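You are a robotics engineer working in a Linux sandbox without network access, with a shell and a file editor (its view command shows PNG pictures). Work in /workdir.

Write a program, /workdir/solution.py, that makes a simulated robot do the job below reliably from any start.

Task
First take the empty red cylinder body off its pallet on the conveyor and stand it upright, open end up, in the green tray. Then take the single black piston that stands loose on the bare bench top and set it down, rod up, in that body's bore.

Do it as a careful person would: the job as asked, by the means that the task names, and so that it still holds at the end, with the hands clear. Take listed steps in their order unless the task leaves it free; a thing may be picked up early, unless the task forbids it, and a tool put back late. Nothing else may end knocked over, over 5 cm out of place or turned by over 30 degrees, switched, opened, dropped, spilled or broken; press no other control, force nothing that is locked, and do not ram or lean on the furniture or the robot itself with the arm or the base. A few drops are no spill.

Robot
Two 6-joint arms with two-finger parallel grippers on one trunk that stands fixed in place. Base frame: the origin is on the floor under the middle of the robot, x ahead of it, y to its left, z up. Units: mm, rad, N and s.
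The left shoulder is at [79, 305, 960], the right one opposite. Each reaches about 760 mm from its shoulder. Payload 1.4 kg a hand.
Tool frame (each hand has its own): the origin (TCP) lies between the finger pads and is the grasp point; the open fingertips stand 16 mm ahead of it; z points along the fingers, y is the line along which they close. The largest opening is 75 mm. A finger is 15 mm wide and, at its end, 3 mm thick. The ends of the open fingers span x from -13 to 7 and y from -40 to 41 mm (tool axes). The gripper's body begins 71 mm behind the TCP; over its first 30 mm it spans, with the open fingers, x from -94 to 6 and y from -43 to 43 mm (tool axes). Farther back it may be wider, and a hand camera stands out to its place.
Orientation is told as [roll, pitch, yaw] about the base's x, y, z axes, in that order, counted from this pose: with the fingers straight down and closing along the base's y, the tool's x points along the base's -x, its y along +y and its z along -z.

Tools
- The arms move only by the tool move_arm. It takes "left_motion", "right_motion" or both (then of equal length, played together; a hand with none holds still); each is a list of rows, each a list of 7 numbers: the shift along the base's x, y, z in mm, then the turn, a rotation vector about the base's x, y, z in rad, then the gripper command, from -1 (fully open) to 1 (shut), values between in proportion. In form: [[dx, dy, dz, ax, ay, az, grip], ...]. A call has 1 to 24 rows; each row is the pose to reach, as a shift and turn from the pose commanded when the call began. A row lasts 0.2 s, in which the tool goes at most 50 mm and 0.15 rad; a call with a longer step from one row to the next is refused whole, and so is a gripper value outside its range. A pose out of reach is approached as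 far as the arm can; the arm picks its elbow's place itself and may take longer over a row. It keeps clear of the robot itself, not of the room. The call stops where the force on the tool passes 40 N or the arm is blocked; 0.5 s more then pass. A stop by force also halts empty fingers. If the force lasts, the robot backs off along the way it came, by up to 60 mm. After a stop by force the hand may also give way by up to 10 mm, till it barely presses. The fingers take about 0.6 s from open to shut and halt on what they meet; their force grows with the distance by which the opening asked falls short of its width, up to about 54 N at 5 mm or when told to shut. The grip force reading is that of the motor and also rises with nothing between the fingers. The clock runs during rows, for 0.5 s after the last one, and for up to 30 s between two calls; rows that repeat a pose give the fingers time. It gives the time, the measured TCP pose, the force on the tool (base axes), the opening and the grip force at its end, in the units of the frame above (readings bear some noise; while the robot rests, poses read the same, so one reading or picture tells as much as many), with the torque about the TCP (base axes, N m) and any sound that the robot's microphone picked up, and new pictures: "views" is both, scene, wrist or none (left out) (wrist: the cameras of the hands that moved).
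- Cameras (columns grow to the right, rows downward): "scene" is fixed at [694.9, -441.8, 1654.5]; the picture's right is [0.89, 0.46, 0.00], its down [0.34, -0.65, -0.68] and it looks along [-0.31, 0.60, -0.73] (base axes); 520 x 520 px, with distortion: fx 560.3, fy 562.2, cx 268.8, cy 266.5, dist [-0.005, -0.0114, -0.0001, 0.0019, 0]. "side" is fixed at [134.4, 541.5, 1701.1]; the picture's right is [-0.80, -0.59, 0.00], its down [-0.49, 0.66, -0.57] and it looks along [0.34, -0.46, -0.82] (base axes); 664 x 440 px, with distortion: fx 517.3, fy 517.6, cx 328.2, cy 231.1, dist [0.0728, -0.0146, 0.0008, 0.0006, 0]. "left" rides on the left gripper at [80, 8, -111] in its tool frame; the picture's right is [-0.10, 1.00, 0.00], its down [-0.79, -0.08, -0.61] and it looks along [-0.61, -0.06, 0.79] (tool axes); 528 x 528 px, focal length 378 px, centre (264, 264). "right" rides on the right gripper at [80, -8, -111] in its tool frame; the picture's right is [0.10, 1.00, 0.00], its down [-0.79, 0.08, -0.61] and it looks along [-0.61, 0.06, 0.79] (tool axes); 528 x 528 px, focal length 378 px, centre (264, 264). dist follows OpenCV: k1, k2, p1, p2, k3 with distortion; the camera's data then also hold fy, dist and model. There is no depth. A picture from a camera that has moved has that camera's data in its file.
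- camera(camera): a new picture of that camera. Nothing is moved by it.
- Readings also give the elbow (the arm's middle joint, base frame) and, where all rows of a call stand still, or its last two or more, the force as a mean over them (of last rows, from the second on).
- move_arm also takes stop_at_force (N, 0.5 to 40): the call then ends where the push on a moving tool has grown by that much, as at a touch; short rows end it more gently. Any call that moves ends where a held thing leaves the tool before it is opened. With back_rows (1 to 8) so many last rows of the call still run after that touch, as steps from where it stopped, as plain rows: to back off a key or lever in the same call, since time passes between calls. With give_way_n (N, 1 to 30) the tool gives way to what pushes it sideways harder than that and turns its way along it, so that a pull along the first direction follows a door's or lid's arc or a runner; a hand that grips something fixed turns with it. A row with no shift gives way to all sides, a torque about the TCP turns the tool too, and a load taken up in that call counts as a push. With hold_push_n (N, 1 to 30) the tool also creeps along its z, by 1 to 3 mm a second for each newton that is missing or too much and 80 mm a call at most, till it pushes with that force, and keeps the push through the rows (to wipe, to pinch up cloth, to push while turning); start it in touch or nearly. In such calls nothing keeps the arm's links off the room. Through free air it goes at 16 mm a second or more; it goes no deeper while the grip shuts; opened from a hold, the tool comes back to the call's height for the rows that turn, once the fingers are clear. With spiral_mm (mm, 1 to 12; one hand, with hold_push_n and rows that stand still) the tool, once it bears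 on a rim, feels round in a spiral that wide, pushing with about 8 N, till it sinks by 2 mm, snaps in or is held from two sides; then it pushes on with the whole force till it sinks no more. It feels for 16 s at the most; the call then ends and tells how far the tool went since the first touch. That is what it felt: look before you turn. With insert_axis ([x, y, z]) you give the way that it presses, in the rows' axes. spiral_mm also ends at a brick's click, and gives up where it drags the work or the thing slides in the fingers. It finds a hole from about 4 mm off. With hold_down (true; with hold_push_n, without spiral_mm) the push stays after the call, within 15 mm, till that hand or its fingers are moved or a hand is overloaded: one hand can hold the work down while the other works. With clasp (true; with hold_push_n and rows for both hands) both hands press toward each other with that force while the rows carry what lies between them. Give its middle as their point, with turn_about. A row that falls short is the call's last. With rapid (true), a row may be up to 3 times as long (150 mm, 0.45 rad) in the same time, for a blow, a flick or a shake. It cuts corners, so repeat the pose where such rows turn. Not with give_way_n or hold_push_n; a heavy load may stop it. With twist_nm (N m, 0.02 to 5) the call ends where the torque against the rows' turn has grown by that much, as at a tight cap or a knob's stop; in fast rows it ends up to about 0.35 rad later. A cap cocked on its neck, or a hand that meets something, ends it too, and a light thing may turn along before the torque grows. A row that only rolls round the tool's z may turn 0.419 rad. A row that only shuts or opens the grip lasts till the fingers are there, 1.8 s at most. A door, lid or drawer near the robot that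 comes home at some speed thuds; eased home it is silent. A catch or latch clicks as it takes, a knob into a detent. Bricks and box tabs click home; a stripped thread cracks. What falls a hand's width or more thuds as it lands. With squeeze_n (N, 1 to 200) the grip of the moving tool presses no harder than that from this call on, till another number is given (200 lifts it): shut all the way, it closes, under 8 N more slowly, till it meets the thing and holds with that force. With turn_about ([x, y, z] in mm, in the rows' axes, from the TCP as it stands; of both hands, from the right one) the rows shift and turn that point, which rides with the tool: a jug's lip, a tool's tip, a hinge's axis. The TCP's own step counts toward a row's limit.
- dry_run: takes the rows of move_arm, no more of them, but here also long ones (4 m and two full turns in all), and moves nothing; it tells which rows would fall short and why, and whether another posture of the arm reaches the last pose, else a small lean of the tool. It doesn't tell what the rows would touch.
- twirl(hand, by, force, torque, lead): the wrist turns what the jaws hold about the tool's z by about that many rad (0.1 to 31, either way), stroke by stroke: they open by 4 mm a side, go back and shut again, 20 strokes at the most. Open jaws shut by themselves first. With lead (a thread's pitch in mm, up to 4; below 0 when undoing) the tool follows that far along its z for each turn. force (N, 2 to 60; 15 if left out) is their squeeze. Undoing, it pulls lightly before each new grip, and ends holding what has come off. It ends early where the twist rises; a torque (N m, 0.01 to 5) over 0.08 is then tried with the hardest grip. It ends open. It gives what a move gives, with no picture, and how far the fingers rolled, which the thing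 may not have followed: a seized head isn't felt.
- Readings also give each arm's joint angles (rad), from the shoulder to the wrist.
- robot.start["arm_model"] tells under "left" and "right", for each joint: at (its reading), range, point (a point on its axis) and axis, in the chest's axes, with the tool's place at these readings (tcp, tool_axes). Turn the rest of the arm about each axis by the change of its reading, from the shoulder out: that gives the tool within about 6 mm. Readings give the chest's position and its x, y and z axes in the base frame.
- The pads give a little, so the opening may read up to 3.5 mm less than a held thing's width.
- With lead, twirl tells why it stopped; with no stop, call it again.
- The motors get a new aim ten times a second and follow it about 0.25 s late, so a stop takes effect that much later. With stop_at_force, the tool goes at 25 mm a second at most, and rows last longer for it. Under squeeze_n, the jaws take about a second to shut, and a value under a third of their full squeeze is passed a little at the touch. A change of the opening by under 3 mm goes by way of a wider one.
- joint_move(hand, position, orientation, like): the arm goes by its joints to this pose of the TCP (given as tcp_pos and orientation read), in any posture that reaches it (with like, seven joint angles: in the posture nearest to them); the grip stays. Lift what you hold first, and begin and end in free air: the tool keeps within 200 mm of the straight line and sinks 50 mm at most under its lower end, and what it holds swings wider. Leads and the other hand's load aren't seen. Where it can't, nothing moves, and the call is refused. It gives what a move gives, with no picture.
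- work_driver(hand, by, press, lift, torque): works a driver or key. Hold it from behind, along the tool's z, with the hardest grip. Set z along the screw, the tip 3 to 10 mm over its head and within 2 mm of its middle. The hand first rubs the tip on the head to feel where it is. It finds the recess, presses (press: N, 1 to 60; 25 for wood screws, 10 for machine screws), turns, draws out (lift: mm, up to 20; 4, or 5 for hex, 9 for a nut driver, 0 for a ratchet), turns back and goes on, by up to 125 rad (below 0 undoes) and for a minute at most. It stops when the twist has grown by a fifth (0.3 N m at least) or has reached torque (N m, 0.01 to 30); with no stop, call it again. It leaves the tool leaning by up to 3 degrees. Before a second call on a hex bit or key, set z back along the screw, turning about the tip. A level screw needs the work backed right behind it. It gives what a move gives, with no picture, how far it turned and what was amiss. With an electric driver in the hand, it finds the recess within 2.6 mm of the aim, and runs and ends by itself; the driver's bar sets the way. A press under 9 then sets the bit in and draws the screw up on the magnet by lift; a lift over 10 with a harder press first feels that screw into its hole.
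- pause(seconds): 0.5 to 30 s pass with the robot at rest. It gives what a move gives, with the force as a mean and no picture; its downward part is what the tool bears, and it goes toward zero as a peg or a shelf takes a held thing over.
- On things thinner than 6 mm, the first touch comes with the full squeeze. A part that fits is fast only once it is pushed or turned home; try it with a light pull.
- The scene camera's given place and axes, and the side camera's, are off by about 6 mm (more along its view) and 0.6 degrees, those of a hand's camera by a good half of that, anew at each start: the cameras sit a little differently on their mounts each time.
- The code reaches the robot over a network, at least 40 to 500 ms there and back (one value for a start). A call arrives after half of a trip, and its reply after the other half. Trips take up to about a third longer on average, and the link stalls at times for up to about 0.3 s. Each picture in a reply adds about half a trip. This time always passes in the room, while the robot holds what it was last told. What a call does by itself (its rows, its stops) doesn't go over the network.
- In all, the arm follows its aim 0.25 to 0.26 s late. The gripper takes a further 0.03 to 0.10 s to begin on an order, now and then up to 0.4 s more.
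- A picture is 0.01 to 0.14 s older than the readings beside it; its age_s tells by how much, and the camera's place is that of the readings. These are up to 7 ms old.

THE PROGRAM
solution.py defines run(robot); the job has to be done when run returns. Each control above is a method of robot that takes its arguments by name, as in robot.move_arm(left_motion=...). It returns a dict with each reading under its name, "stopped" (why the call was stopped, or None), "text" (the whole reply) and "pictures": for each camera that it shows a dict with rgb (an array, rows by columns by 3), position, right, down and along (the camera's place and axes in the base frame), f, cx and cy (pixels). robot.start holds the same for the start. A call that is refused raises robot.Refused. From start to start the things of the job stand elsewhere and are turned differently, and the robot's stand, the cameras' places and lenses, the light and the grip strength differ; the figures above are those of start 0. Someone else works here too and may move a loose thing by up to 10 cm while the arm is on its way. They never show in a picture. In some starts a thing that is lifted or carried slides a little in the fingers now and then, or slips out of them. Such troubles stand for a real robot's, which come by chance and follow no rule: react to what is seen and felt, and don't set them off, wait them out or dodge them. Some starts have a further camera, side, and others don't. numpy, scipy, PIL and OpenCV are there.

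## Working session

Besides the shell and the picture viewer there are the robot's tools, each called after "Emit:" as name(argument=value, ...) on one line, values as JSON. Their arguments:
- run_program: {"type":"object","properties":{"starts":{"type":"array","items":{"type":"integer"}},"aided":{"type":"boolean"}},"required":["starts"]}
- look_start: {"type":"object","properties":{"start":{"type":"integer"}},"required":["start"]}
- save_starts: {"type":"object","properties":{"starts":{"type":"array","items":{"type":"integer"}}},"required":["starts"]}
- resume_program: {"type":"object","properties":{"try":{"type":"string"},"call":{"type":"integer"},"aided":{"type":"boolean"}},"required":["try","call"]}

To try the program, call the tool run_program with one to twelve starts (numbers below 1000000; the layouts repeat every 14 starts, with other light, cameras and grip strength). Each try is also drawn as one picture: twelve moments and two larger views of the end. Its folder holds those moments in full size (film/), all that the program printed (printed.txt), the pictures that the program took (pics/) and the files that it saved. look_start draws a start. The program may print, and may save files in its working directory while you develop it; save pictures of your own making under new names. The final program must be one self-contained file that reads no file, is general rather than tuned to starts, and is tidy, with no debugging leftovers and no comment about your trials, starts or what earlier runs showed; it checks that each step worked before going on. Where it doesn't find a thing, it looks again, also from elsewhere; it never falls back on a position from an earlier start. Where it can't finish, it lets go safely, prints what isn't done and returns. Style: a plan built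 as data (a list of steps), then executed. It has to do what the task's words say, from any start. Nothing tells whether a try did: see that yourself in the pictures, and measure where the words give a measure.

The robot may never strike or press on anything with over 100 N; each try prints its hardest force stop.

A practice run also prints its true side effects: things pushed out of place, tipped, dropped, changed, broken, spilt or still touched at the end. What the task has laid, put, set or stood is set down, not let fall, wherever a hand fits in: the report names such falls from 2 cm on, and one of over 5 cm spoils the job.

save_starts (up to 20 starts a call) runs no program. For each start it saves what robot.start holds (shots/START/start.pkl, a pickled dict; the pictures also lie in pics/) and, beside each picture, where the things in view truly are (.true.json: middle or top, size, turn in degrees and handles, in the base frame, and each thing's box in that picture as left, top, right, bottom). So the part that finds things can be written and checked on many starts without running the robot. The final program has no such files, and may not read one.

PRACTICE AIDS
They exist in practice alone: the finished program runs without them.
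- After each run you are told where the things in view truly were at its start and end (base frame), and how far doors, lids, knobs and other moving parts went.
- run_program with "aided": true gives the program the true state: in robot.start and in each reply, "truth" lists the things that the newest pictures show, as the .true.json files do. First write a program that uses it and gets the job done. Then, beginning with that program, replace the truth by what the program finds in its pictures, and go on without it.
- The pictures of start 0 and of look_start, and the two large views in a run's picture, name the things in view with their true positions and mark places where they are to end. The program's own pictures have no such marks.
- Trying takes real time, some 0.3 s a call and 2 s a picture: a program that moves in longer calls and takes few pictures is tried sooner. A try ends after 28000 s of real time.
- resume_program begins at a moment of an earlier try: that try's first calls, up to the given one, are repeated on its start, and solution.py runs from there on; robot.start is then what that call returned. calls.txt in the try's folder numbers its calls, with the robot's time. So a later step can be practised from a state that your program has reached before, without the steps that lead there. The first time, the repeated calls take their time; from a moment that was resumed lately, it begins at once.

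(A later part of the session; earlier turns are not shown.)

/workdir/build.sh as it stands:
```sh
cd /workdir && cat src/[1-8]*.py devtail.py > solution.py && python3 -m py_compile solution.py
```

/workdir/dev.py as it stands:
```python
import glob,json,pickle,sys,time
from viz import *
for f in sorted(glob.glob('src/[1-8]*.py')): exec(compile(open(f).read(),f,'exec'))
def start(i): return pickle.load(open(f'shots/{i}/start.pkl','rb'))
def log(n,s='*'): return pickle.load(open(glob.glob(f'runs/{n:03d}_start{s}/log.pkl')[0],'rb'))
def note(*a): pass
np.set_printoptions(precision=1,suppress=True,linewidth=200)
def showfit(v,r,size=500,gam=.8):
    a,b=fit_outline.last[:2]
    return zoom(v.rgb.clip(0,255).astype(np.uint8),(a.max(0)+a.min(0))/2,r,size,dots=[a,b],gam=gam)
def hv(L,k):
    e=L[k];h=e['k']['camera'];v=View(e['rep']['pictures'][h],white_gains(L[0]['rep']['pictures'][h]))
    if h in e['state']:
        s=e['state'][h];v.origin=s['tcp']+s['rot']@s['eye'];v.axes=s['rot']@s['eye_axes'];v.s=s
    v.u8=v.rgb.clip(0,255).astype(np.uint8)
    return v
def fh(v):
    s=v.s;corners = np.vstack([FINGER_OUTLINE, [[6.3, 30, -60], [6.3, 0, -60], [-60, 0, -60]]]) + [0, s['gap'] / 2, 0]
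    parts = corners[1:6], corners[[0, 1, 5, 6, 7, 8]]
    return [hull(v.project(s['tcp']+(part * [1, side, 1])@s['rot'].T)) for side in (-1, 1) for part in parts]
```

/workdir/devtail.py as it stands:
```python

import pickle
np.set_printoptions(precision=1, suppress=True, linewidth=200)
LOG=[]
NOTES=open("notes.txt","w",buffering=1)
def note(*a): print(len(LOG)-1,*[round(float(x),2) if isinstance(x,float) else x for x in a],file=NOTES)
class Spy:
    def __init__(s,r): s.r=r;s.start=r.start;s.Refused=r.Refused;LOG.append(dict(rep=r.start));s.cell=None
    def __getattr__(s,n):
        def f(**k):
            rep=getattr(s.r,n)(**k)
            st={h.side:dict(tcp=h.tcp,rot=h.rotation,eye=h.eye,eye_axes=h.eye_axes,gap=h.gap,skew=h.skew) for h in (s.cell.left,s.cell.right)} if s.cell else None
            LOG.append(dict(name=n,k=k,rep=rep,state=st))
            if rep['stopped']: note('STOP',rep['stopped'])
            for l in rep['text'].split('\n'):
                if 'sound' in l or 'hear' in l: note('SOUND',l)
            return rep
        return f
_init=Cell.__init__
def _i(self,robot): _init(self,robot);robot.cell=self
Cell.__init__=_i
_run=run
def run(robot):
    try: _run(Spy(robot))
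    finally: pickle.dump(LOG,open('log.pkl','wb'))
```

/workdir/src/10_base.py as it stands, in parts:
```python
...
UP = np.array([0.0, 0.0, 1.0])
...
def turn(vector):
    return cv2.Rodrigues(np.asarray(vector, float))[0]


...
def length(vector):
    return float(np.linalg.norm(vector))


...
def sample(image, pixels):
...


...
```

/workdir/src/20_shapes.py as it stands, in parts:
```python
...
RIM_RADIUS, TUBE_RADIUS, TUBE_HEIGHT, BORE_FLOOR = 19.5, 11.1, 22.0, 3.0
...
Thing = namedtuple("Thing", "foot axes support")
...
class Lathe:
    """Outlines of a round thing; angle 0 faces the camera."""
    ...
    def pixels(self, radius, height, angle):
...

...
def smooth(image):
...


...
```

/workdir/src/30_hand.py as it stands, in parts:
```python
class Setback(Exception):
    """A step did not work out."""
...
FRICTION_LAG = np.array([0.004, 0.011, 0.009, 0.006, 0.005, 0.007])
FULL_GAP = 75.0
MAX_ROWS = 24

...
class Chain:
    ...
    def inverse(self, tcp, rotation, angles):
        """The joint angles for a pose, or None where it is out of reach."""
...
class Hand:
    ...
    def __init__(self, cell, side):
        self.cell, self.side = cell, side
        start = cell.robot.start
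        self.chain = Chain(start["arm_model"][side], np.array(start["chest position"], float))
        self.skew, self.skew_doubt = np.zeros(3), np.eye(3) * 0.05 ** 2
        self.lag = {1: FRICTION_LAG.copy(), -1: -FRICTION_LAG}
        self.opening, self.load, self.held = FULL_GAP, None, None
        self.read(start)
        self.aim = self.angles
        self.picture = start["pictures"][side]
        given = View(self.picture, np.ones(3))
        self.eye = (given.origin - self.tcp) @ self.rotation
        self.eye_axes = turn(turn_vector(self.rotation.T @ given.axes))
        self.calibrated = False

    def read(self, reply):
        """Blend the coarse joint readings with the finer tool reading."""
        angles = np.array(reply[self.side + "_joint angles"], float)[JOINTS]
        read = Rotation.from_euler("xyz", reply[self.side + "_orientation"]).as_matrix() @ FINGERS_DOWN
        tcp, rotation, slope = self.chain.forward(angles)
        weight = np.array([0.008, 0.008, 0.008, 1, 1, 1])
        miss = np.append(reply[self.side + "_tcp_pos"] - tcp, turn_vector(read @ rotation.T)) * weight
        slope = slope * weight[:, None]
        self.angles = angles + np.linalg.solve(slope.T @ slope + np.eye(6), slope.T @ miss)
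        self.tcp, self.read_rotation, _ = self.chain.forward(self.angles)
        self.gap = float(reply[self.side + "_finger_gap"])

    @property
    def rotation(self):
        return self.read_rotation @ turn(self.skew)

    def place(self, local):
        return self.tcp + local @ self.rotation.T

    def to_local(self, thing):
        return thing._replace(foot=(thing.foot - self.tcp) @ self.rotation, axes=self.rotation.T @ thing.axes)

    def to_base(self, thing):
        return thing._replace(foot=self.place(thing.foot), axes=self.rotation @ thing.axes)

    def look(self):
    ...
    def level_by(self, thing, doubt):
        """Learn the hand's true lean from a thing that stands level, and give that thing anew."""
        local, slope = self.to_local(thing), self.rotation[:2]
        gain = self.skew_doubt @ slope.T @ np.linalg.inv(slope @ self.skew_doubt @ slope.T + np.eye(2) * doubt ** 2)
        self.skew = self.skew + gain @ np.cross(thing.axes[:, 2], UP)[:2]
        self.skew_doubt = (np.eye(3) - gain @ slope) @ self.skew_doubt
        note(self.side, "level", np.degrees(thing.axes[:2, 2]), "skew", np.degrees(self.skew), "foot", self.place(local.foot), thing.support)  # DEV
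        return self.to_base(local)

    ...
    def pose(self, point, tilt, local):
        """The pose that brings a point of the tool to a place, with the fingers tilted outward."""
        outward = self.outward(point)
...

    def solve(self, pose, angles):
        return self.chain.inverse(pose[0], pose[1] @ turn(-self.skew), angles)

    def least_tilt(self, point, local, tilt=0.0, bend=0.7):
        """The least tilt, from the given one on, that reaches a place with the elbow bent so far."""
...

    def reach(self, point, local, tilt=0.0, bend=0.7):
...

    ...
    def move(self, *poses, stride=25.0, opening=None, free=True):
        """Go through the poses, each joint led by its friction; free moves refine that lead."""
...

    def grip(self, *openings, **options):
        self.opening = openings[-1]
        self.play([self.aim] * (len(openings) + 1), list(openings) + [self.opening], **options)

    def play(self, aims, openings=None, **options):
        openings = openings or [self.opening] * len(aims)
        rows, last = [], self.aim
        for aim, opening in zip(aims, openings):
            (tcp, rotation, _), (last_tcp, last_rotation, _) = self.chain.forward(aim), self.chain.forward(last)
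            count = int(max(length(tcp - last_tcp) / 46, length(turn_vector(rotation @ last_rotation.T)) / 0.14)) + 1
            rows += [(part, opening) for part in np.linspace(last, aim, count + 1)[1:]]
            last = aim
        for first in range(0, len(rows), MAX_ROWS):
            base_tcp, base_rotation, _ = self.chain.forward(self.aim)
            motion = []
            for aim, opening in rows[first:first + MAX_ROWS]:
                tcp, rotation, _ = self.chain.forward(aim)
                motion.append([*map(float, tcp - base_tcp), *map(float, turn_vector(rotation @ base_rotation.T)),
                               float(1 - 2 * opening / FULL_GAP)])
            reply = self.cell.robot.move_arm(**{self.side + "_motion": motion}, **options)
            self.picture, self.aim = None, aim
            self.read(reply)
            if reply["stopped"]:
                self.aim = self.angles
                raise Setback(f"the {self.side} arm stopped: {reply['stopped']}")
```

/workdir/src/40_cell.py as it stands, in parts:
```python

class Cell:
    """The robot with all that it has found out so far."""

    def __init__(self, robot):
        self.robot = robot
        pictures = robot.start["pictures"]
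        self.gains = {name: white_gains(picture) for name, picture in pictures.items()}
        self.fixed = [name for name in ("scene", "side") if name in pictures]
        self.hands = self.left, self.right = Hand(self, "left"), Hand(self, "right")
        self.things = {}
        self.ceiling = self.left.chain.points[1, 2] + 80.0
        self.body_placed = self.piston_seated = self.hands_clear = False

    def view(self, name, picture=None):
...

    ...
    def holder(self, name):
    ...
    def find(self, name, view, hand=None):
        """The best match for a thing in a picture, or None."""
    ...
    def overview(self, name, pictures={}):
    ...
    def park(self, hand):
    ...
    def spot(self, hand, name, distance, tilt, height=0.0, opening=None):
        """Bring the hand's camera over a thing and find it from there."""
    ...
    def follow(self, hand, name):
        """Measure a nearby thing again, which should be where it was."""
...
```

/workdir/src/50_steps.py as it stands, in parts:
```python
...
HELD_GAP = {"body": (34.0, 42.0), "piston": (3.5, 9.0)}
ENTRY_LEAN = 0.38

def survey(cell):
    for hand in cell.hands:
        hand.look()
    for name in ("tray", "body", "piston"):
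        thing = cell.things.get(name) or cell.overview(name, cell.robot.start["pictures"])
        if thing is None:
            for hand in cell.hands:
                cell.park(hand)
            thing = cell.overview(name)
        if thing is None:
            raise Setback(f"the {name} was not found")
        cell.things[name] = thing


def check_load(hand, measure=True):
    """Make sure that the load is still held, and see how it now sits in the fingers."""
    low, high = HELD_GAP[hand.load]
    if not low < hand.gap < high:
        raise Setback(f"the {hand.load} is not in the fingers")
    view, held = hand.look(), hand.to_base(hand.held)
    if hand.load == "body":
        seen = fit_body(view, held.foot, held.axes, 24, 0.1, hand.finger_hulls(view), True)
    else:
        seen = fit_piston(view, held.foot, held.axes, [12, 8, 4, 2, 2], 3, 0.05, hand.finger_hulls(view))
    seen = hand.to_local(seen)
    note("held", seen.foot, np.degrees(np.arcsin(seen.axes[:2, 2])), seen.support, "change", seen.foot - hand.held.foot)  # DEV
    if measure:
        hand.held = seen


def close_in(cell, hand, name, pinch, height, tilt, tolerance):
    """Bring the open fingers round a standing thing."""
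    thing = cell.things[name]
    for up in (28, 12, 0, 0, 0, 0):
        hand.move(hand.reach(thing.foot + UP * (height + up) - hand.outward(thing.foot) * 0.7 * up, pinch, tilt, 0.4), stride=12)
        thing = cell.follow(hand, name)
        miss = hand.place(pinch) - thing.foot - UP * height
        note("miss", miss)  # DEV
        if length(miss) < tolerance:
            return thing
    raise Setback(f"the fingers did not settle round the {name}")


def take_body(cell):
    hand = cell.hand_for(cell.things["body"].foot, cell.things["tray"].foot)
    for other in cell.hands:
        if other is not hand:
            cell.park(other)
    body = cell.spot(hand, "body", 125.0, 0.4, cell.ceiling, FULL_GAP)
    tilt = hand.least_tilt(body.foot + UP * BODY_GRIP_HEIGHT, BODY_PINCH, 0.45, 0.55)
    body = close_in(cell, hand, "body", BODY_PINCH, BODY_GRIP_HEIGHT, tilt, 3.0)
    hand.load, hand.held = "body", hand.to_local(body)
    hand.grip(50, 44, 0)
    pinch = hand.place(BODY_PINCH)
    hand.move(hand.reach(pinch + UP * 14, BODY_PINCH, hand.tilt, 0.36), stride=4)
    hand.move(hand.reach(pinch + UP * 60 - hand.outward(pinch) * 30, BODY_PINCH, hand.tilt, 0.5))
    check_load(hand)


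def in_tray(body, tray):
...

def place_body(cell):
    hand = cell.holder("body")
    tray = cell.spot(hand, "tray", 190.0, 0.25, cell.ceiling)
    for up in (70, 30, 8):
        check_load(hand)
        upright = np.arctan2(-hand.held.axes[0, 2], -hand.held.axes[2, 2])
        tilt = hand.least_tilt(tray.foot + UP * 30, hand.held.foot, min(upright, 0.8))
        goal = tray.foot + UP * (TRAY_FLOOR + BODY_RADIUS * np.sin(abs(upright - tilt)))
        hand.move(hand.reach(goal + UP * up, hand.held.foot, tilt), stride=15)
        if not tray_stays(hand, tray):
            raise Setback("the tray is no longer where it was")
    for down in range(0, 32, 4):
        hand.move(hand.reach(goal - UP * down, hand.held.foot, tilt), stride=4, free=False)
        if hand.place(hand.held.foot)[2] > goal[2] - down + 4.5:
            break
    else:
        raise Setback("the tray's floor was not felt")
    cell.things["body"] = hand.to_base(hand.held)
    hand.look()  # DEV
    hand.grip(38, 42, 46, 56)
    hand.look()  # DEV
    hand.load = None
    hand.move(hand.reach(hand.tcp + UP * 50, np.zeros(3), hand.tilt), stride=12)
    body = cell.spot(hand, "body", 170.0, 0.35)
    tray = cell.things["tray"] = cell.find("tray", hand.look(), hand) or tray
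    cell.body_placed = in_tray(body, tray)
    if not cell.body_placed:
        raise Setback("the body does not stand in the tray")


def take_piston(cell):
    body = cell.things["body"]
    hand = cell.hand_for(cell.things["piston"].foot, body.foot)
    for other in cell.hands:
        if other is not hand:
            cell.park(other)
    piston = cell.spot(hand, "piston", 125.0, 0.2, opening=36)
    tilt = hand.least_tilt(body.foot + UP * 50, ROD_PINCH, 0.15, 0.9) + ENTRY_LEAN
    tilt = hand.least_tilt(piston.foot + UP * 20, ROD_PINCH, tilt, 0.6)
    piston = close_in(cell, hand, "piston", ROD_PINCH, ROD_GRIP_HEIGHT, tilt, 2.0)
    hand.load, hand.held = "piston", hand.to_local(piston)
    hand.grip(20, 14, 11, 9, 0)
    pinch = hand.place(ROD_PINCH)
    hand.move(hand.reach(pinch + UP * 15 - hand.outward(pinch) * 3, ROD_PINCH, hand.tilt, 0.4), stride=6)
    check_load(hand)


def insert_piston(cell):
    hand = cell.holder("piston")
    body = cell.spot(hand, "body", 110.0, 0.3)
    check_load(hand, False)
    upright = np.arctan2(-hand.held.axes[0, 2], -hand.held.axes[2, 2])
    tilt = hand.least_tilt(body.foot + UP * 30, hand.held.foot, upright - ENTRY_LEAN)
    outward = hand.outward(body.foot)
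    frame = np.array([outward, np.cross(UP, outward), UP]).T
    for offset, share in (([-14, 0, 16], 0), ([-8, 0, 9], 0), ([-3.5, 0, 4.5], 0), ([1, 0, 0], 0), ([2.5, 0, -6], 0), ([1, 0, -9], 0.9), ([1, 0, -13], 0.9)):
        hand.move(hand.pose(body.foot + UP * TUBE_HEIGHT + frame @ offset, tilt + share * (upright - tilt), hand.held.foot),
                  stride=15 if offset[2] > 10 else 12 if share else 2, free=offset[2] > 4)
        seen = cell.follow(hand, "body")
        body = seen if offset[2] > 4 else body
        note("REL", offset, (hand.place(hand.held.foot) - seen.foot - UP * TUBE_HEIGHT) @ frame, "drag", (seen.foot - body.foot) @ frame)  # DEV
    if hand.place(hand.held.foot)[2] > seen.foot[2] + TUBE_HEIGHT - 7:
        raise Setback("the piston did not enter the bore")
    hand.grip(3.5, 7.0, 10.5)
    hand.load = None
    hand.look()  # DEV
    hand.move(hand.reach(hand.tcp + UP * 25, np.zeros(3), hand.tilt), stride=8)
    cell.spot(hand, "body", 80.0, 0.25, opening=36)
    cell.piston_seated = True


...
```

View /workdir/v/pv.png

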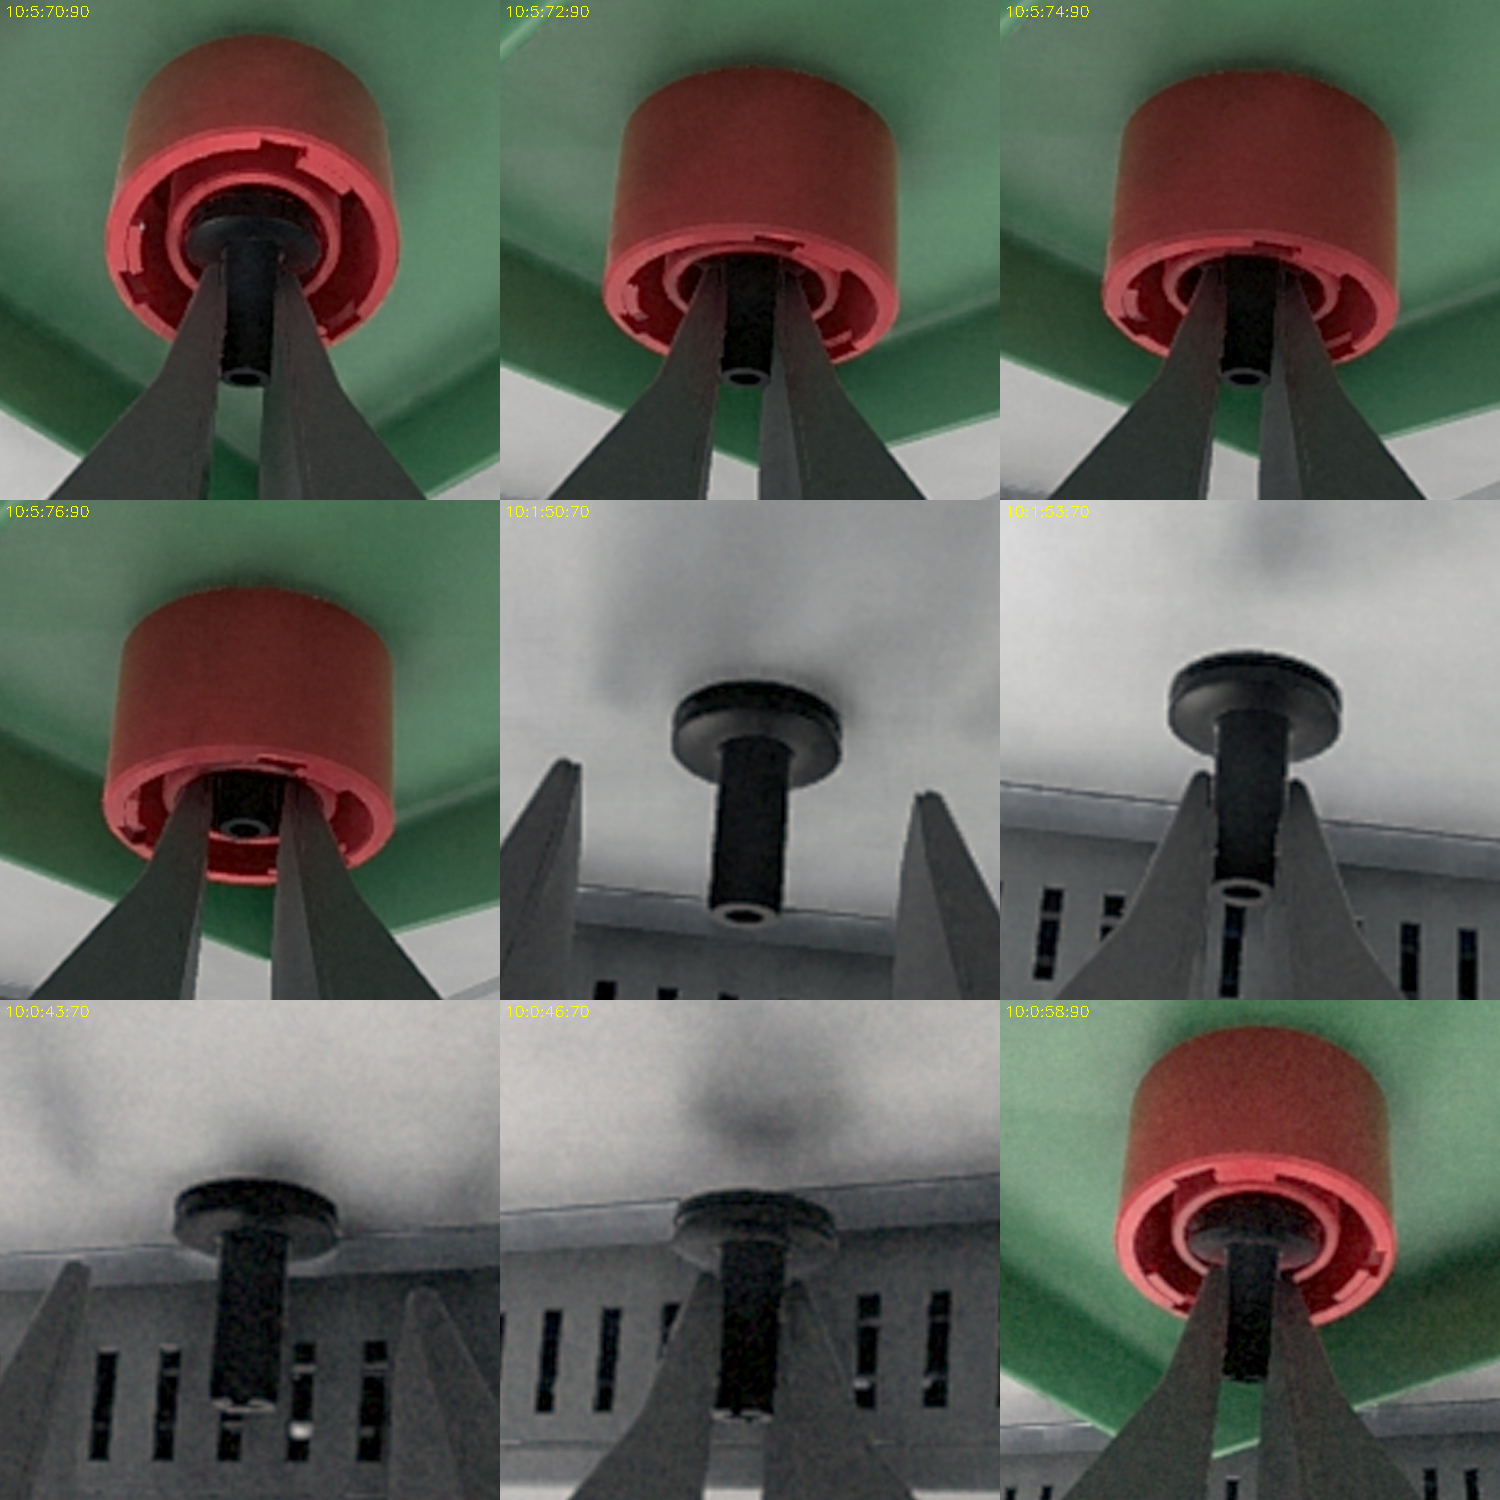

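```bash
cd /workdir && cat > a13.py <<'EOF'
from dev import *
for s,k in ((1,51),(4,49),(5,56),(0,44)):
    L=log(10,s)
    for j in (k-2,k,k+1):
        r=L[j]['rep'];print(s,j,r['right_tcp_pos'],r['right_orientation'],r['right_force'],r['right_finger_gap'],r['right_grip_force'],r['time'])
EOF
python3 a13.py; for s in 5 0 1 4; do grep -E "right level" runs/010_start$s/notes.txt | awk 'NR<=2 || NR%4==0' | cut -c1-110; echo; done
```

```text
1 49 [490.7, -272.3, 809.0] [0.042, -0.527, 0.047] [-4.3, 0.5, 0.9] 36.0 0.0 82.8
1 51 [493.3, -271.8, 810.1] [0.049, -0.534, 0.047] [-3.1, -0.6, 0.6] 6.4 56.6 85.7
1 52 [490.2, -270.8, 824.4] [0.047, -0.529, 0.051] [1.6, -0.3, -1.2] 6.2 57.2 87.3
4 47 [477.3, -101.6, 812.3] [-0.037, -0.801, 0.501] [-3.2, -1.8, 1.6] 36.0 0.0 81.7
4 49 [479.1, -100.6, 813.8] [-0.037, -0.806, 0.501] [-2.6, -1.9, 0.4] 6.6 54.3 84.2
4 50 [476.1, -103.6, 826.3] [-0.037, -0.799, 0.502] [0.5, 0.8, -3.5] 6.6 54.0 85.7
5 54 [548.7, -204.4, 822.0] [-0.063, -0.634, 0.267] [-3.9, -1.1, 1.6] 35.9 0.1 76.0
5 56 [550.0, -204.8, 822.7] [-0.065, -0.635, 0.269] [-4.3, -1.0, 0.3] 6.7 57.5 78.5
5 57 [552.3, -204.9, 844.0] [-0.063, -0.656, 0.267] [2.1, 0.7, -1.2] 6.7 57.9 79.8
0 42 [665.1, -58.1, 815.3] [0.003, -0.74, 0.379] [4.1, 1.8, -0.9] 35.9 0.0 83.3
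0 44 [665.0, -57.8, 814.1] [0.003, -0.742, 0.379] [4.8, 2.1, -0.2] 6.5 54.3 86.7
0 45 [661.0, -58.9, 824.9] [0.003, -0.733, 0.382] [14.4, 6.2, -1.8] 6.5 53.8 88.7
34 right level [-5.4 -0.2] skew [-0.8  4.8  0.2] foot [ 553.2 -200.   791.5] 1.0
36 right level [-1.1  1.4] skew [-1.5  5.5  1.5] foot [ 555.3 -199.1  797.8] 0.98
40 right level [-0.3  0.2] skew [-1.8  5.6  2. ] foot [ 555.1 -199.8  798. ] 0.97
49 right level [ 0.3 -1. ] skew [-1.   5.7  2.9] foot [ 550.5 -200.8  792.1] 1.0
60 right level [1.2 0.1] skew [-0.9  5.   3.5] foot [ 401.1 -160.4  799.7] 0.98
68 right level [0.6 0.3] skew [-0.6  4.6  3.8] foot [ 402.2 -162.2  797.6] 0.92
79 right level [-0.  -0.4] skew [-0.3  4.3  4.2] foot [ 412.7 -155.4  798.8] 0.99

33 right level [-1.7 -1.1] skew [ 0.3  1.8 -0.2] foot [671.4 -52.2 782.6] 0.88
35 right level [-0.1  0.6] skew [0.2 1.7 0.3] foot [668.6 -59.5 788.9] 0.59
39 right level [ 0.2 -0.1] skew [0.2 1.9 0.2] foot [673.7 -54.6 790. ] 0.96
50 right level [1.1 0.2] skew [1.7 1.1 1. ] foot [521.  -28.2 793.9] 0.93
58 right level [0.5 0.1] skew [1.8 0.7 1. ] foot [521.8 -28.3 795.4] 0.96

37 right level [ 0.1 -2. ] skew [ 1.7 -0.  -0.3] foot [ 438.8 -293.3  785.9] 1.0
44 right level [-0.  -0.3] skew [ 1.9 -0.  -0.4] foot [ 490.  -269.4  786.5] 1.0
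48 right level [ 0.1 -0.2] skew [ 2.  -0.2 -0.7] foot [ 496.2 -271.3  784.3] 0.97
59 right level [-0.7 -0.4] skew [ 2.6 -0.1 -0.2] foot [ 365.6 -169.3  792.4] 0.85
67 right level [0.7 0.3] skew [ 2.5 -1.4 -0.3] foot [ 366.1 -168.8  790.5] 0.96

35 right level [-1.3 -0.9] skew [ 0.5  1.3 -0.1] foot [ 472.6 -198.1  786.5] 1.0
42 right level [-0.4 -0.4] skew [ 0.7  1.7 -0.1] foot [479.1 -98.  787.5] 1.0
46 right level [-0.2  0.2] skew [0.4 1.7 2.3] foot [484.3 -97.5 789.4] 0.88
57 right level [ 0.2 -0.4] skew [1.  0.8 2.4] foot [491.8  44.3 795.2] 0.8
65 right level [-1.1 -1.3] skew [1.  1.5 2.2] foot [492.4  44.3 796.4] 0.9
```

```bash
cd /workdir && python3 - <<'EOF'
p='src/30_hand.py';s=open(p).read()
s=s.replace('''FULL_GAP = 75.0
''','''WRIST_TO_TCP = np.array([0.0, 0.0, 220.0])
FULL_GAP = 75.0
''')
s=s.replace("self.skew, self.skew_doubt = np.zeros(3), np.eye(3) * 0.05 ** 2","self.skew, self.skew_doubt, self.shift = np.zeros(3), np.eye(3) * 0.05 ** 2, np.zeros(3)")
s=s.replace("self.tcp, self.read_rotation, _ =","self.read_tcp, self.read_rotation, _ =")
s=s.replace('''    def place(self, local):''','''    @property
    def tcp(self):
        return self.read_tcp + (self.rotation - self.read_rotation) @ WRIST_TO_TCP + self.shift

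    def place(self, local):''')
s=s.replace("local, slope = self.to_local(thing), self.rotation[:2]","local, tcp, slope = self.to_local(thing), self.tcp, self.rotation[:2]")
s=s.replace('''gain @ slope) @ self.skew_doubt
''','''gain @ slope) @ self.skew_doubt
        self.shift = self.shift + tcp - self.tcp
''')
s=s.replace('''        return self.chain.inverse(pose[0], pose[1] @ turn(-self.skew), angles)
''','''        rotation = pose[1] @ turn(-self.skew)
        return self.chain.inverse(pose[0] - (pose[1] - rotation) @ WRIST_TO_TCP - self.shift, rotation, angles)
''')
s=s.replace('''    def grip(self, *openings, **options):
        self.opening = openings[-1]
        self.play([self.aim] * (len(openings) + 1), list(openings) + [self.opening], **options)
''','''    def grip(self, *openings):
        """Work the fingers, with the joints' lead taken off so that they do not creep."""
        self.opening = openings[-1]
        self.play([self.angles + (self.lag[1] + self.lag[-1]) / 2] * (len(openings) + 1), [*openings, self.opening])
''')
s=s.replace("def play(self, aims, openings=None, **options):","def play(self, aims, openings=None):").replace(': motion}, **options)',': motion})')
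open(p,'w').write(s)

p='src/20_shapes.py';s=open(p).read()
s+='''

def rod_shows(view, body):
    """Whether a black rod stands in the middle of the red bore."""
    lathe, tint = Lathe(view, body.foot, body.axes), smooth(view.rgb[..., 0] - view.rgb[..., 1])
    heights = np.linspace(TUBE_HEIGHT - 2, TUBE_HEIGHT + 3, 8)
    rod, wall = (np.median([sample(tint, lathe.pixels(offset, heights, np.pi / 2)) for offset in offsets])
                 for offsets in ((-1.5, 0, 1.5), (-8, -6.5, 6.5, 8)))
    note("rod", float(rod), float(wall))  # DEV
    return rod < 0.5 * wall
'''
open(p,'w').write(s)

p='src/40_cell.py';s=open(p).read()
s=s.replace('''class Cell:''','''UNSEEN, SEEN, HELD, LET_GO, IN_PLACE, CLEAR = range(6)


class Cell:''')
s=s.replace("        self.body_placed = self.piston_seated = self.hands_clear = False\n",'''        self.stage = dict.fromkeys(("tray", "body", "piston"), UNSEEN)\n''')
open(p,'w').write(s)

p='src/50_steps.py';s=open(p).read()
a=s.index('def survey');b=s.index('def check_load')
s=s[:a]+'''def survey(cell, name):
    thing = cell.overview(name, cell.robot.start["pictures"])
    if thing is None:
        for hand in cell.hands:
            cell.park(hand)
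        thing = cell.overview(name)
    if thing is None:
        raise Setback(f"the {name} was not found")
    cell.things[name] = thing


'''+s[b:]
s=s.replace("def check_load(hand, measure=True):","def check_load(hand):").replace("    if measure:\n        hand.held = seen","    hand.held = seen")
s=s.replace("(28, 12, 0, 0, 0, 0)","(28, 12, 0, 0, 0, 0, 0, 0)").replace("length(miss) < tolerance","np.abs(miss).max() < tolerance")
s=s.replace("tilt, 3.0)","tilt, 2.5)").replace("tilt, 2.0)","tilt, 2.2)")
for f in ("take_body","place_body","take_piston"): s=s.replace(f"def {f}(cell):",f"def {f}(cell, name):")
s=s.replace('''    body = cell.spot(hand, "body", 170.0, 0.35)
    tray = cell.things["tray"] = cell.find("tray", hand.look(), hand) or tray
    cell.body_placed = in_tray(body, tray)
    if not cell.body_placed:
        raise Setback("the body does not stand in the tray")
''','''

def check_body(cell, name):
    hand = min(cell.hands, key=lambda hand: length(hand.tcp - cell.things["body"].foot))
    cell.stage["body"] = SEEN
    body = cell.spot(hand, "body", 170.0, 0.3)
    tray = cell.things["tray"] = cell.find("tray", hand.look(), hand) or cell.things["tray"]
    if not in_tray(body, tray):
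        raise Setback("the body does not stand in the tray")
''')
a=s.index('def insert_piston')
s=s[:a]+'''def insert_piston(cell, name):
    hand = cell.holder("piston")
    body = cell.spot(hand, "body", 100.0, 0.3)
    check_load(hand)
    upright = np.arctan2(-hand.held.axes[0, 2], -hand.held.axes[2, 2])
    tilt = hand.least_tilt(body.foot + UP * 30, hand.held.foot, upright - ENTRY_LEAN)
    outward = hand.outward(body.foot)
    frame = np.array([outward, np.cross(UP, outward), UP]).T
    for offset, share in (([-5, 0, 30], 0), ([-8, 0, 10], 0), ([-3.5, 0, 4.5], 0), ([1, 0, 0], 0), ([2.5, 0, -5], 0), ([1, 0, -10], 0), ([0, 0, -12], 0.9)):
        hand.move(hand.pose(body.foot + UP * TUBE_HEIGHT + frame @ offset, tilt + share * (upright - tilt), hand.held.foot),
                  stride=15 if offset[2] > 9 else 12 if share else 2, free=offset[2] > 4)
        if offset[2] > 20:
            check_load(hand)
        seen = cell.follow(hand, "body")
        note("REL", offset, (hand.place(hand.held.foot) - seen.foot - UP * TUBE_HEIGHT) @ frame, "drag", (seen.foot - body.foot) @ frame)  # DEV
        body = seen
    if hand.place(hand.held.foot)[2] > seen.foot[2] + TUBE_HEIGHT - 6:
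        raise Setback("the piston did not enter the bore")
    hand.grip(3.5, 7.0, 10.5)
    hand.load = None
    cell.follow(hand, "body")  # DEV
    hand.move(hand.reach(hand.tcp + UP * 25, np.zeros(3), hand.tilt), stride=8)


def check_piston(cell, name):
    hand = min(cell.hands, key=lambda hand: length(hand.tcp - cell.things["body"].foot))
    body = cell.spot(hand, "body", 80.0, 0.2, opening=36)
    if not rod_shows(hand.look(), body):
        cell.stage["piston"] = SEEN
        raise Setback("the piston is not in the bore")


def clear_hands(cell, name):
    for hand in cell.hands:
        cell.park(hand)


def back_off(cell):
    """After a setback: note what was lost, and lift the hands off the work."""
    for hand in cell.hands:
        if hand.load and not HELD_GAP[hand.load][0] < hand.gap < HELD_GAP[hand.load][1]:
            cell.stage[hand.load] = LET_GO
            cell.things[hand.load] = Thing(np.append(hand.tcp[:2], cell.things["tray"].foot[2]), np.eye(3), 0)
            hand.load = None
            hand.grip(min(hand.gap + 12, FULL_GAP))
        if hand.load:
            cell.stage[hand.load] = HELD
        if hand.tcp[2] < cell.ceiling - 20:
            hand.move(hand.reach(hand.tcp + UP * 45, np.zeros(3), hand.tilt, 0.36), stride=10)


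Step = namedtuple("Step", "goal action thing stage")
PLAN = [
    Step("find the green tray", survey, "tray", SEEN),
    Step("find the red body", survey, "body", SEEN),
    Step("find the loose piston", survey, "piston", SEEN),
    Step("take the body", take_body, "body", HELD),
    Step("stand the body in the tray", place_body, "body", LET_GO),
    Step("see the body stand in the tray", check_body, "body", IN_PLACE),
    Step("take the piston", take_piston, "piston", HELD),
    Step("set the piston into the bore", insert_piston, "piston", LET_GO),
    Step("see the piston stand in the bore", check_piston, "piston", IN_PLACE),
    Step("draw the hands clear", clear_hands, "piston", CLEAR),
]
MAX_SETBACKS = 4


def run(robot):
    cell, setbacks = Cell(robot), 0
    for hand in cell.hands:
        hand.look()
    while setbacks < MAX_SETBACKS:
        step = next((step for step in PLAN if cell.stage[step.thing] < step.stage), None)
        if step is None:
            print("Done.")
            return
        note("STEP", step.goal)  # DEV
        try:
            step.action(cell, step.thing)
            cell.stage[step.thing] = step.stage
        except (Setback, robot.Refused) as trouble:
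            print(f"Could not {step.goal}: {trouble}.")
            note("SETBACK", trouble)  # DEV
            setbacks += 1
            back_off(cell)
    print("Not done:", "; ".join(step.goal for step in PLAN if cell.stage[step.thing] < step.stage)[:40])
'''
open(p,'w').write(s)
EOF
sh build.sh
```

```text
(no output)
```

Emit:
run_program(starts=[3,6,7,8,9,10,11,12])

```text
start 3: the program ran to its end; ended at 99 s after 67 calls; force stops 0; side effects: none; picture: runs/011_start3/film.png
truly, at the start (base frame, mm): wide-bore cylinder body middle [681.0, 118.0, 972.0], turned 10.0 degrees; good tray top [388.0, -154.0, 793.0], turned 78.0 degrees; wide piston middle [530.0, -181.0, 801.0], turned 95.0 degrees; pallet body bore top [681.0, 118.0, 962.0], turned -90.0 degrees; parts tray middle [388.0, -154.0, 802.0], turned 78.0 degrees; fallen cylinder cap middle [716.0, -312.0, 795.0], turned -70.0 degrees
truly, at the end (base frame, mm): wide-bore cylinder body middle [395.0, -151.0, 806.0], turned -28.0 degrees; good tray top [388.0, -154.0, 793.0], turned 78.0 degrees; wide piston middle [394.0, -151.0, 808.0], turned 103.0 degrees; pallet body bore top [395.0, -151.0, 797.0], turned -128.0 degrees; parts tray middle [388.0, -154.0, 802.0], turned 78.0 degrees
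truly, parts that move: left clamp knob turns from 0 (shut) to 90 (open) degrees: 0 at the start, 0 to 0 on the way, 0 at the end; right clamp knob turns from 0 (shut) to 90 (open) degrees: 0 at the start, 0 to 0 on the way, 0 at the end; spring shuttle slides from 0 (shut) to 69 (open) mm: 0 at the start, 0 to 0 on the way, 0 at the end; station cabinet left door turns from 0 (shut) to 88 (open) degrees: 0 at the start, 0 to 0 on the way, 0 at the end
Done.

start 6: the program ran to its end; ended at 114 s after 80 calls; force stops 0; side effects: none; picture: runs/011_start6/film.png
truly, at the start (base frame, mm): wide-bore cylinder body middle [681.0, 218.0, 972.0], turned 10.0 degrees; good tray top [442.0, -86.0, 793.0], turned 13.0 degrees; wide piston middle [405.0, -185.0, 801.0], turned 47.0 degrees; pallet body bore top [681.0, 218.0, 962.0], turned -90.0 degrees; parts tray middle [442.0, -86.0, 802.0], turned 13.0 degrees; fallen cylinder cap middle [716.0, -212.0, 795.0], turned -70.0 degrees; workpiece pallet middle [734.0, 250.0, 947.0], turned -90.0 degrees; belt switch middle [653.0, -645.0, 849.0], turned to 0.0 degrees (shut -50.0, open 50.0)
truly, at the end (base frame, mm): wide-bore cylinder body middle [454.0, -83.0, 806.0], turned -22.0 degrees; good tray top [442.0, -86.0, 793.0], turned 13.0 degrees; wide piston middle [453.0, -83.0, 808.0], turned 73.0 degrees; pallet body bore top [454.0, -83.0, 797.0], turned -122.0 degrees; parts tray middle [442.0, -86.0, 802.0], turned 13.0 degrees; cap feed button middle [590.0, -645.0, 840.0], slid to -0.0 (shut 0.0, open 4.0); workpiece pallet middle [734.0, 250.0, 947.0], turned -90.0 degrees
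truly, parts that move: belt switch turns from -50 (shut) to 50 (open) degrees: 0 at the start, 0 to 0 on the way, 0 at the end; right clamp knob turns from 0 (shut) to 90 (open) degrees: 0 at the start, 0 to 0 on the way, 0 at the end; cap feed button slides from 0 (shut) to 4 (open) mm: -0 at the start, -0 to -0 on the way, -0 at the end; spring shuttle slides from 0 (shut) to 69 (open) mm: 0 at the start, 0 to 0 on the way, 0 at the end
Could not take the piston: the piston is no longer where it was.
Done.

start 7: the program ran to its end; ended at 92 s after 66 calls; force stops 0; side effects: none; picture: runs/011_start7/film.png
truly, at the start (base frame, mm): wide-bore cylinder body middle [539.0, 282.0, 972.0], turned 55.0 degrees; good tray top [503.0, -105.0, 793.0], turned -65.0 degrees; wide piston middle [674.0, -202.0, 801.0], turned 103.0 degrees; pallet body bore top [539.0, 282.0, 962.0], turned -45.0 degrees; parts tray middle [503.0, -105.0, 802.0], turned -65.0 degrees; workpiece pallet middle [555.0, 343.0, 947.0], turned -45.0 degrees; workpiece pallet middle [677.0, 465.0, 947.0], turned -45.0 degrees
truly, at the end (base frame, mm): wide-bore cylinder body middle [500.0, -101.0, 806.0], turned 13.0 degrees; good tray top [505.0, -107.0, 793.0], turned -65.0 degrees; wide piston middle [501.0, -102.0, 808.0], turned 121.0 degrees; pallet body bore top [500.0, -101.0, 797.0], turned -87.0 degrees; workpiece pallet middle [555.0, 343.0, 947.0], turned -45.0 degrees; workpiece pallet middle [677.0, 465.0, 947.0], turned -45.0 degrees; parts tray middle [505.0, -107.0, 802.0], turned -65.0 degrees
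truly, parts that move: spring shuttle slides from 0 (shut) to 69 (open) mm: 0 at the start, 0 to 0 on the way, 0 at the end
Done.

start 8: the program ran to its end; ended at 110 s after 72 calls; force stops 0; side effects: none; picture: runs/011_start8/film.png
truly, at the start (base frame, mm): wide-bore cylinder body middle [731.0, 68.0, 972.0], turned 10.0 degrees; good tray top [394.0, -185.0, 793.0], turned 37.0 degrees; wide piston middle [540.0, -216.0, 801.0], turned -49.0 degrees; pallet body bore top [731.0, 68.0, 962.0], turned -90.0 degrees; parts tray middle [394.0, -185.0, 802.0], turned 37.0 degrees; fallen cylinder cap middle [766.0, -362.0, 795.0], turned -70.0 degrees; workpiece pallet middle [784.0, 100.0, 947.0], turned -90.0 degrees
truly, at the end (base frame, mm): wide-bore cylinder body middle [412.0, -188.0, 806.0], turned -25.0 degrees; good tray top [395.0, -186.0, 793.0], turned 37.0 degrees; wide piston middle [412.0, -188.0, 808.0], turned -36.0 degrees; pallet body bore top [412.0, -188.0, 797.0], turned -125.0 degrees; parts tray middle [395.0, -186.0, 802.0], turned 37.0 degrees
truly, parts that move: right clamp knob turns from 0 (shut) to 90 (open) degrees: 0 at the start, 0 to 0 on the way, 0 at the end; left clamp knob turns from 0 (shut) to 90 (open) degrees: 0 at the start, 0 to 0 on the way, 0 at the end; station cabinet left door turns from 0 (shut) to 88 (open) degrees: 0 at the start, 0 to 0 on the way, 0 at the end
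Could not take the piston: the piston is no longer where it was.
Done.

start 9: the program ran to its end; ended at 127 s after 86 calls; force stops 0; side effects: none; picture: runs/011_start9/film.png
truly, at the start (base frame, mm): wide-bore cylinder body middle [539.0, 282.0, 972.0], turned 55.0 degrees; good tray top [493.0, -111.0, 793.0], turned 152.0 degrees; wide piston middle [634.0, -57.0, 801.0], turned -18.0 degrees; pallet body bore top [539.0, 282.0, 962.0], turned -45.0 degrees; parts tray middle [493.0, -111.0, 802.0], turned 152.0 degrees; workpiece pallet middle [555.0, 343.0, 947.0], turned -45.0 degrees; workpiece pallet middle [677.0, 465.0, 947.0], turned -45.0 degrees
truly, at the end (base frame, mm): wide-bore cylinder body middle [492.0, -110.0, 806.0], turned 14.0 degrees; good tray top [493.0, -111.0, 793.0], turned 152.0 degrees; wide piston middle [492.0, -110.0, 808.0], turned -19.0 degrees; pallet body bore top [492.0, -110.0, 797.0], turned -86.0 degrees; workpiece pallet middle [555.0, 343.0, 947.0], turned -45.0 degrees; workpiece pallet middle [677.0, 465.0, 947.0], turned -45.0 degrees; parts tray middle [493.0, -111.0, 802.0], turned 152.0 degrees
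truly, parts that move: left clamp knob turns from 0 (shut) to 90 (open) degrees: 0 at the start, 0 to 0 on the way, 0 at the end; right clamp knob turns from 0 (shut) to 90 (open) degrees: 0 at the start, 0 to 0 on the way, 0 at the end
Could not take the piston: the piston is no longer where it was.
Done.

start 10: the program ran to its end; ended at 111 s after 66 calls; force stops 0; side effects: none; picture: runs/011_start10/film.png
truly, at the start (base frame, mm): wide-bore cylinder body middle [681.0, 168.0, 972.0], turned 10.0 degrees; good tray top [444.0, -69.0, 793.0], turned 96.0 degrees; wide piston middle [479.0, -162.0, 801.0], turned 99.0 degrees; pallet body bore top [681.0, 168.0, 962.0], turned -90.0 degrees; parts tray middle [444.0, -69.0, 802.0], turned 96.0 degrees; fallen cylinder cap middle [716.0, -262.0, 795.0], turned -70.0 degrees; workpiece pallet middle [734.0, 200.0, 947.0], turned -90.0 degrees
truly, at the end (base frame, mm): wide-bore cylinder body middle [455.0, -70.0, 806.0], turned -24.0 degrees; good tray top [445.0, -70.0, 793.0], turned 96.0 degrees; wide piston middle [455.0, -69.0, 808.0], turned 111.0 degrees; pallet body bore top [455.0, -70.0, 797.0], turned -124.0 degrees; parts tray middle [445.0, -70.0, 802.0], turned 96.0 degrees
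truly, parts that move: right clamp knob turns from 0 (shut) to 90 (open) degrees: 0 at the start, 0 to 0 on the way, 0 at the end; station cabinet left door turns from 0 (shut) to 88 (open) degrees: 0 at the start, 0 to 0 on the way, 0 at the end
Done.

start 11: the program ran to its end; ended at 97 s after 64 calls; force stops 0; side effects: none; picture: runs/011_start11/film.png
truly, at the start (base frame, mm): wide-bore cylinder body middle [681.0, 168.0, 972.0], turned 10.0 degrees; good tray top [359.0, -8.0, 793.0], turned -60.0 degrees; wide piston middle [468.0, -294.0, 801.0], turned 169.0 degrees; pallet body bore top [681.0, 168.0, 962.0], turned -90.0 degrees; parts tray middle [359.0, -8.0, 802.0], turned -60.0 degrees; fallen cylinder cap middle [716.0, -262.0, 795.0], turned -70.0 degrees; workpiece pallet middle [734.0, 200.0, 947.0], turned -90.0 degrees; cap feed button middle [590.0, -695.0, 840.0], slid to -0.0 (shut 0.0, open 4.0)
truly, at the end (base frame, mm): wide-bore cylinder body middle [363.0, 0.0, 806.0], turned -22.0 degrees; good tray top [359.0, -8.0, 793.0], turned -61.0 degrees; wide piston middle [363.0, 0.0, 808.0], turned -151.0 degrees; pallet body bore top [363.0, 0.0, 797.0], turned -122.0 degrees; parts tray middle [359.0, -8.0, 802.0], turned -61.0 degrees
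truly, parts that move: cap feed button slides from 0 (shut) to 4 (open) mm: -0 at the start, -0 to -0 on the way, -0 at the end; right clamp knob turns from 0 (shut) to 90 (open) degrees: 0 at the start, 0 to 0 on the way, 0 at the end; spring shuttle slides from 0 (shut) to 69 (open) mm: 0 at the start, 0 to 0 on the way, 0 at the end; belt switch turns from -50 (shut) to 50 (open) degrees: 0 at the start, 0 to 0 on the way, 0 at the end
Done.

start 12: the program ran to its end; ended at 99 s after 68 calls; force stops 0; side effects: none; picture: runs/011_start12/film.png
truly, at the start (base frame, mm): wide-bore cylinder body middle [681.0, 68.0, 972.0], turned 10.0 degrees; good tray top [456.0, -101.0, 793.0], turned 129.0 degrees; wide piston middle [380.0, -215.0, 801.0], turned -168.0 degrees; pallet body bore top [681.0, 68.0, 962.0], turned -90.0 degrees; parts tray middle [456.0, -101.0, 802.0], turned 129.0 degrees; fallen cylinder cap middle [716.0, -362.0, 795.0], turned -70.0 degrees; workpiece pallet middle [734.0, 100.0, 947.0], turned -90.0 degrees
truly, at the end (base frame, mm): wide-bore cylinder body middle [469.0, -92.0, 806.0], turned -5.0 degrees; good tray top [456.0, -101.0, 793.0], turned 129.0 degrees; wide piston middle [469.0, -92.0, 808.0], turned -149.0 degrees; pallet body bore top [469.0, -92.0, 797.0], turned -105.0 degrees; parts tray middle [456.0, -101.0, 802.0], turned 129.0 degrees
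truly, parts that move: left clamp knob turns from 0 (shut) to 90 (open) degrees: 0 at the start, 0 to 0 on the way, 0 at the end
Done.
```

```bash
cd /workdir && cat > rs.py <<'EOF'
import sys,glob,re,numpy as np,pickle
np.set_printoptions(precision=1,suppress=True,linewidth=220)
def nums(s): return [float(x) for x in re.findall(r'-?\d+\.?\d*',s)]
for d in sorted(sum((glob.glob(f'runs/{int(a):03d}_*') for a in sys.argv[1:]),[])):
    N=open(d+'/notes.txt').read().split('\n')
    held=[nums(l) for l in N if ' held ' in l]
    ch=' '.join(f"{0.88*h[7]+0.47*h[9]:.0f}/{-0.47*h[7]+0.88*h[9]:.0f}" for h in held).replace('-0','0')
    rel=[nums(l) for l in N if ' REL ' in l]
    r0=[np.array(r[4:7]) for r in rel if r[3]==0]; r1=[np.array(r[4:7]) for r in rel if r[3]<=-10]
    fol=[nums(l)[-1] for l in N if ' follow ' in l]
    rod=[nums(l)[1:] for l in N if ' rod ' in l]
    miss=sum(' miss ' in l for l in N)
    ov=[nums(l)[-1] for l in N if 'overlap' in l]
    print(d[5:],'held',ch,'|',*r0,*r1,'| fol',min(fol,default=0),'hs',min([h[6] for h in held],default=0),'ov',min(ov,default=0),'rod',*np.round(rod),'n',miss)
EOF
python3 rs.py 11
```

```text
011_start10 held 1/-1 0/0 0/-1 0/-1 1/0 1/-9 -1/7 | [-0.8 -0.3  1.7] [ 0.5  0.1 -7.4] [ -0.4   0.  -10.6] | fol 0.81 hs 0.61 ov 0.85 rod [ 5. 40.] n 7
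011_start11 held -3/0 0/0 0/0 0/-2 0/1 0/-1 0/-1 | [-0.2 -0.  -0.5] [ 0.9  0.4 -8.7] [  0.4  -0.1 -11.8] | fol 0.77 hs 0.87 ov 0.82 rod [ 3. 33.] n 6
011_start12 held 0/-1 0/0 0/0 0/-1 -1/0 2/-13 -2/11 | [-0.5 -0.3 -0.8] [-0.5  0.  -6.7] [ -0.5  -0.1 -10.4] | fol 0.81 hs 0.47 ov 0.87 rod [ 3. 38.] n 8
011_start3 held 0/-2 0/1 0/0 0/-1 0/1 0/-1 0/-1 | [-1.1 -0.1 -1.2] [ 0.9  0.  -7.6] [  0.5   0.2 -10.1] | fol 0.76 hs 0.76 ov 0.86 rod [ 3. 38.] n 8
011_start6 held -2/-2 0/0 0/-1 0/-1 1/-2 0/-1 0/0 | [ 0.4 -0.3 -0.4] [ 0.5 -0.  -5.1] [  0.    0.3 -10.5] | fol 0.0 hs 0.84 ov 0.77 rod [ 4. 39.] n 8
011_start7 held 0/0 0/-1 0/0 0/0 3/0 0/1 0/0 | [1.4 0.4 0.8] [ -0.3  -0.1 -11.6] [  0.3  -0.2 -12.5] | fol 0.81 hs 0.75 ov 0.91 rod [ 3. 35.] n 7
011_start8 held -1/-2 0/1 -1/0 0/0 0/-2 0/-1 0/0 | [-1.2  0.5 -0.2] [ 0.5 -0.1 -7.1] [  0.4   0.2 -10.8] | fol 0.06 hs 0.87 ov 0.91 rod [ 3. 34.] n 6
011_start9 held 0/-1 0/1 0/-1 0/0 4/-2 0/0 0/0 | [ 0.5  0.  -0.4] [ 0.1 -0.1 -8.4] [-0.1 -0.1 -8.2] | fol 0.31 hs 0.74 ov 0.93 rod [ 3. 34.] n 12
```

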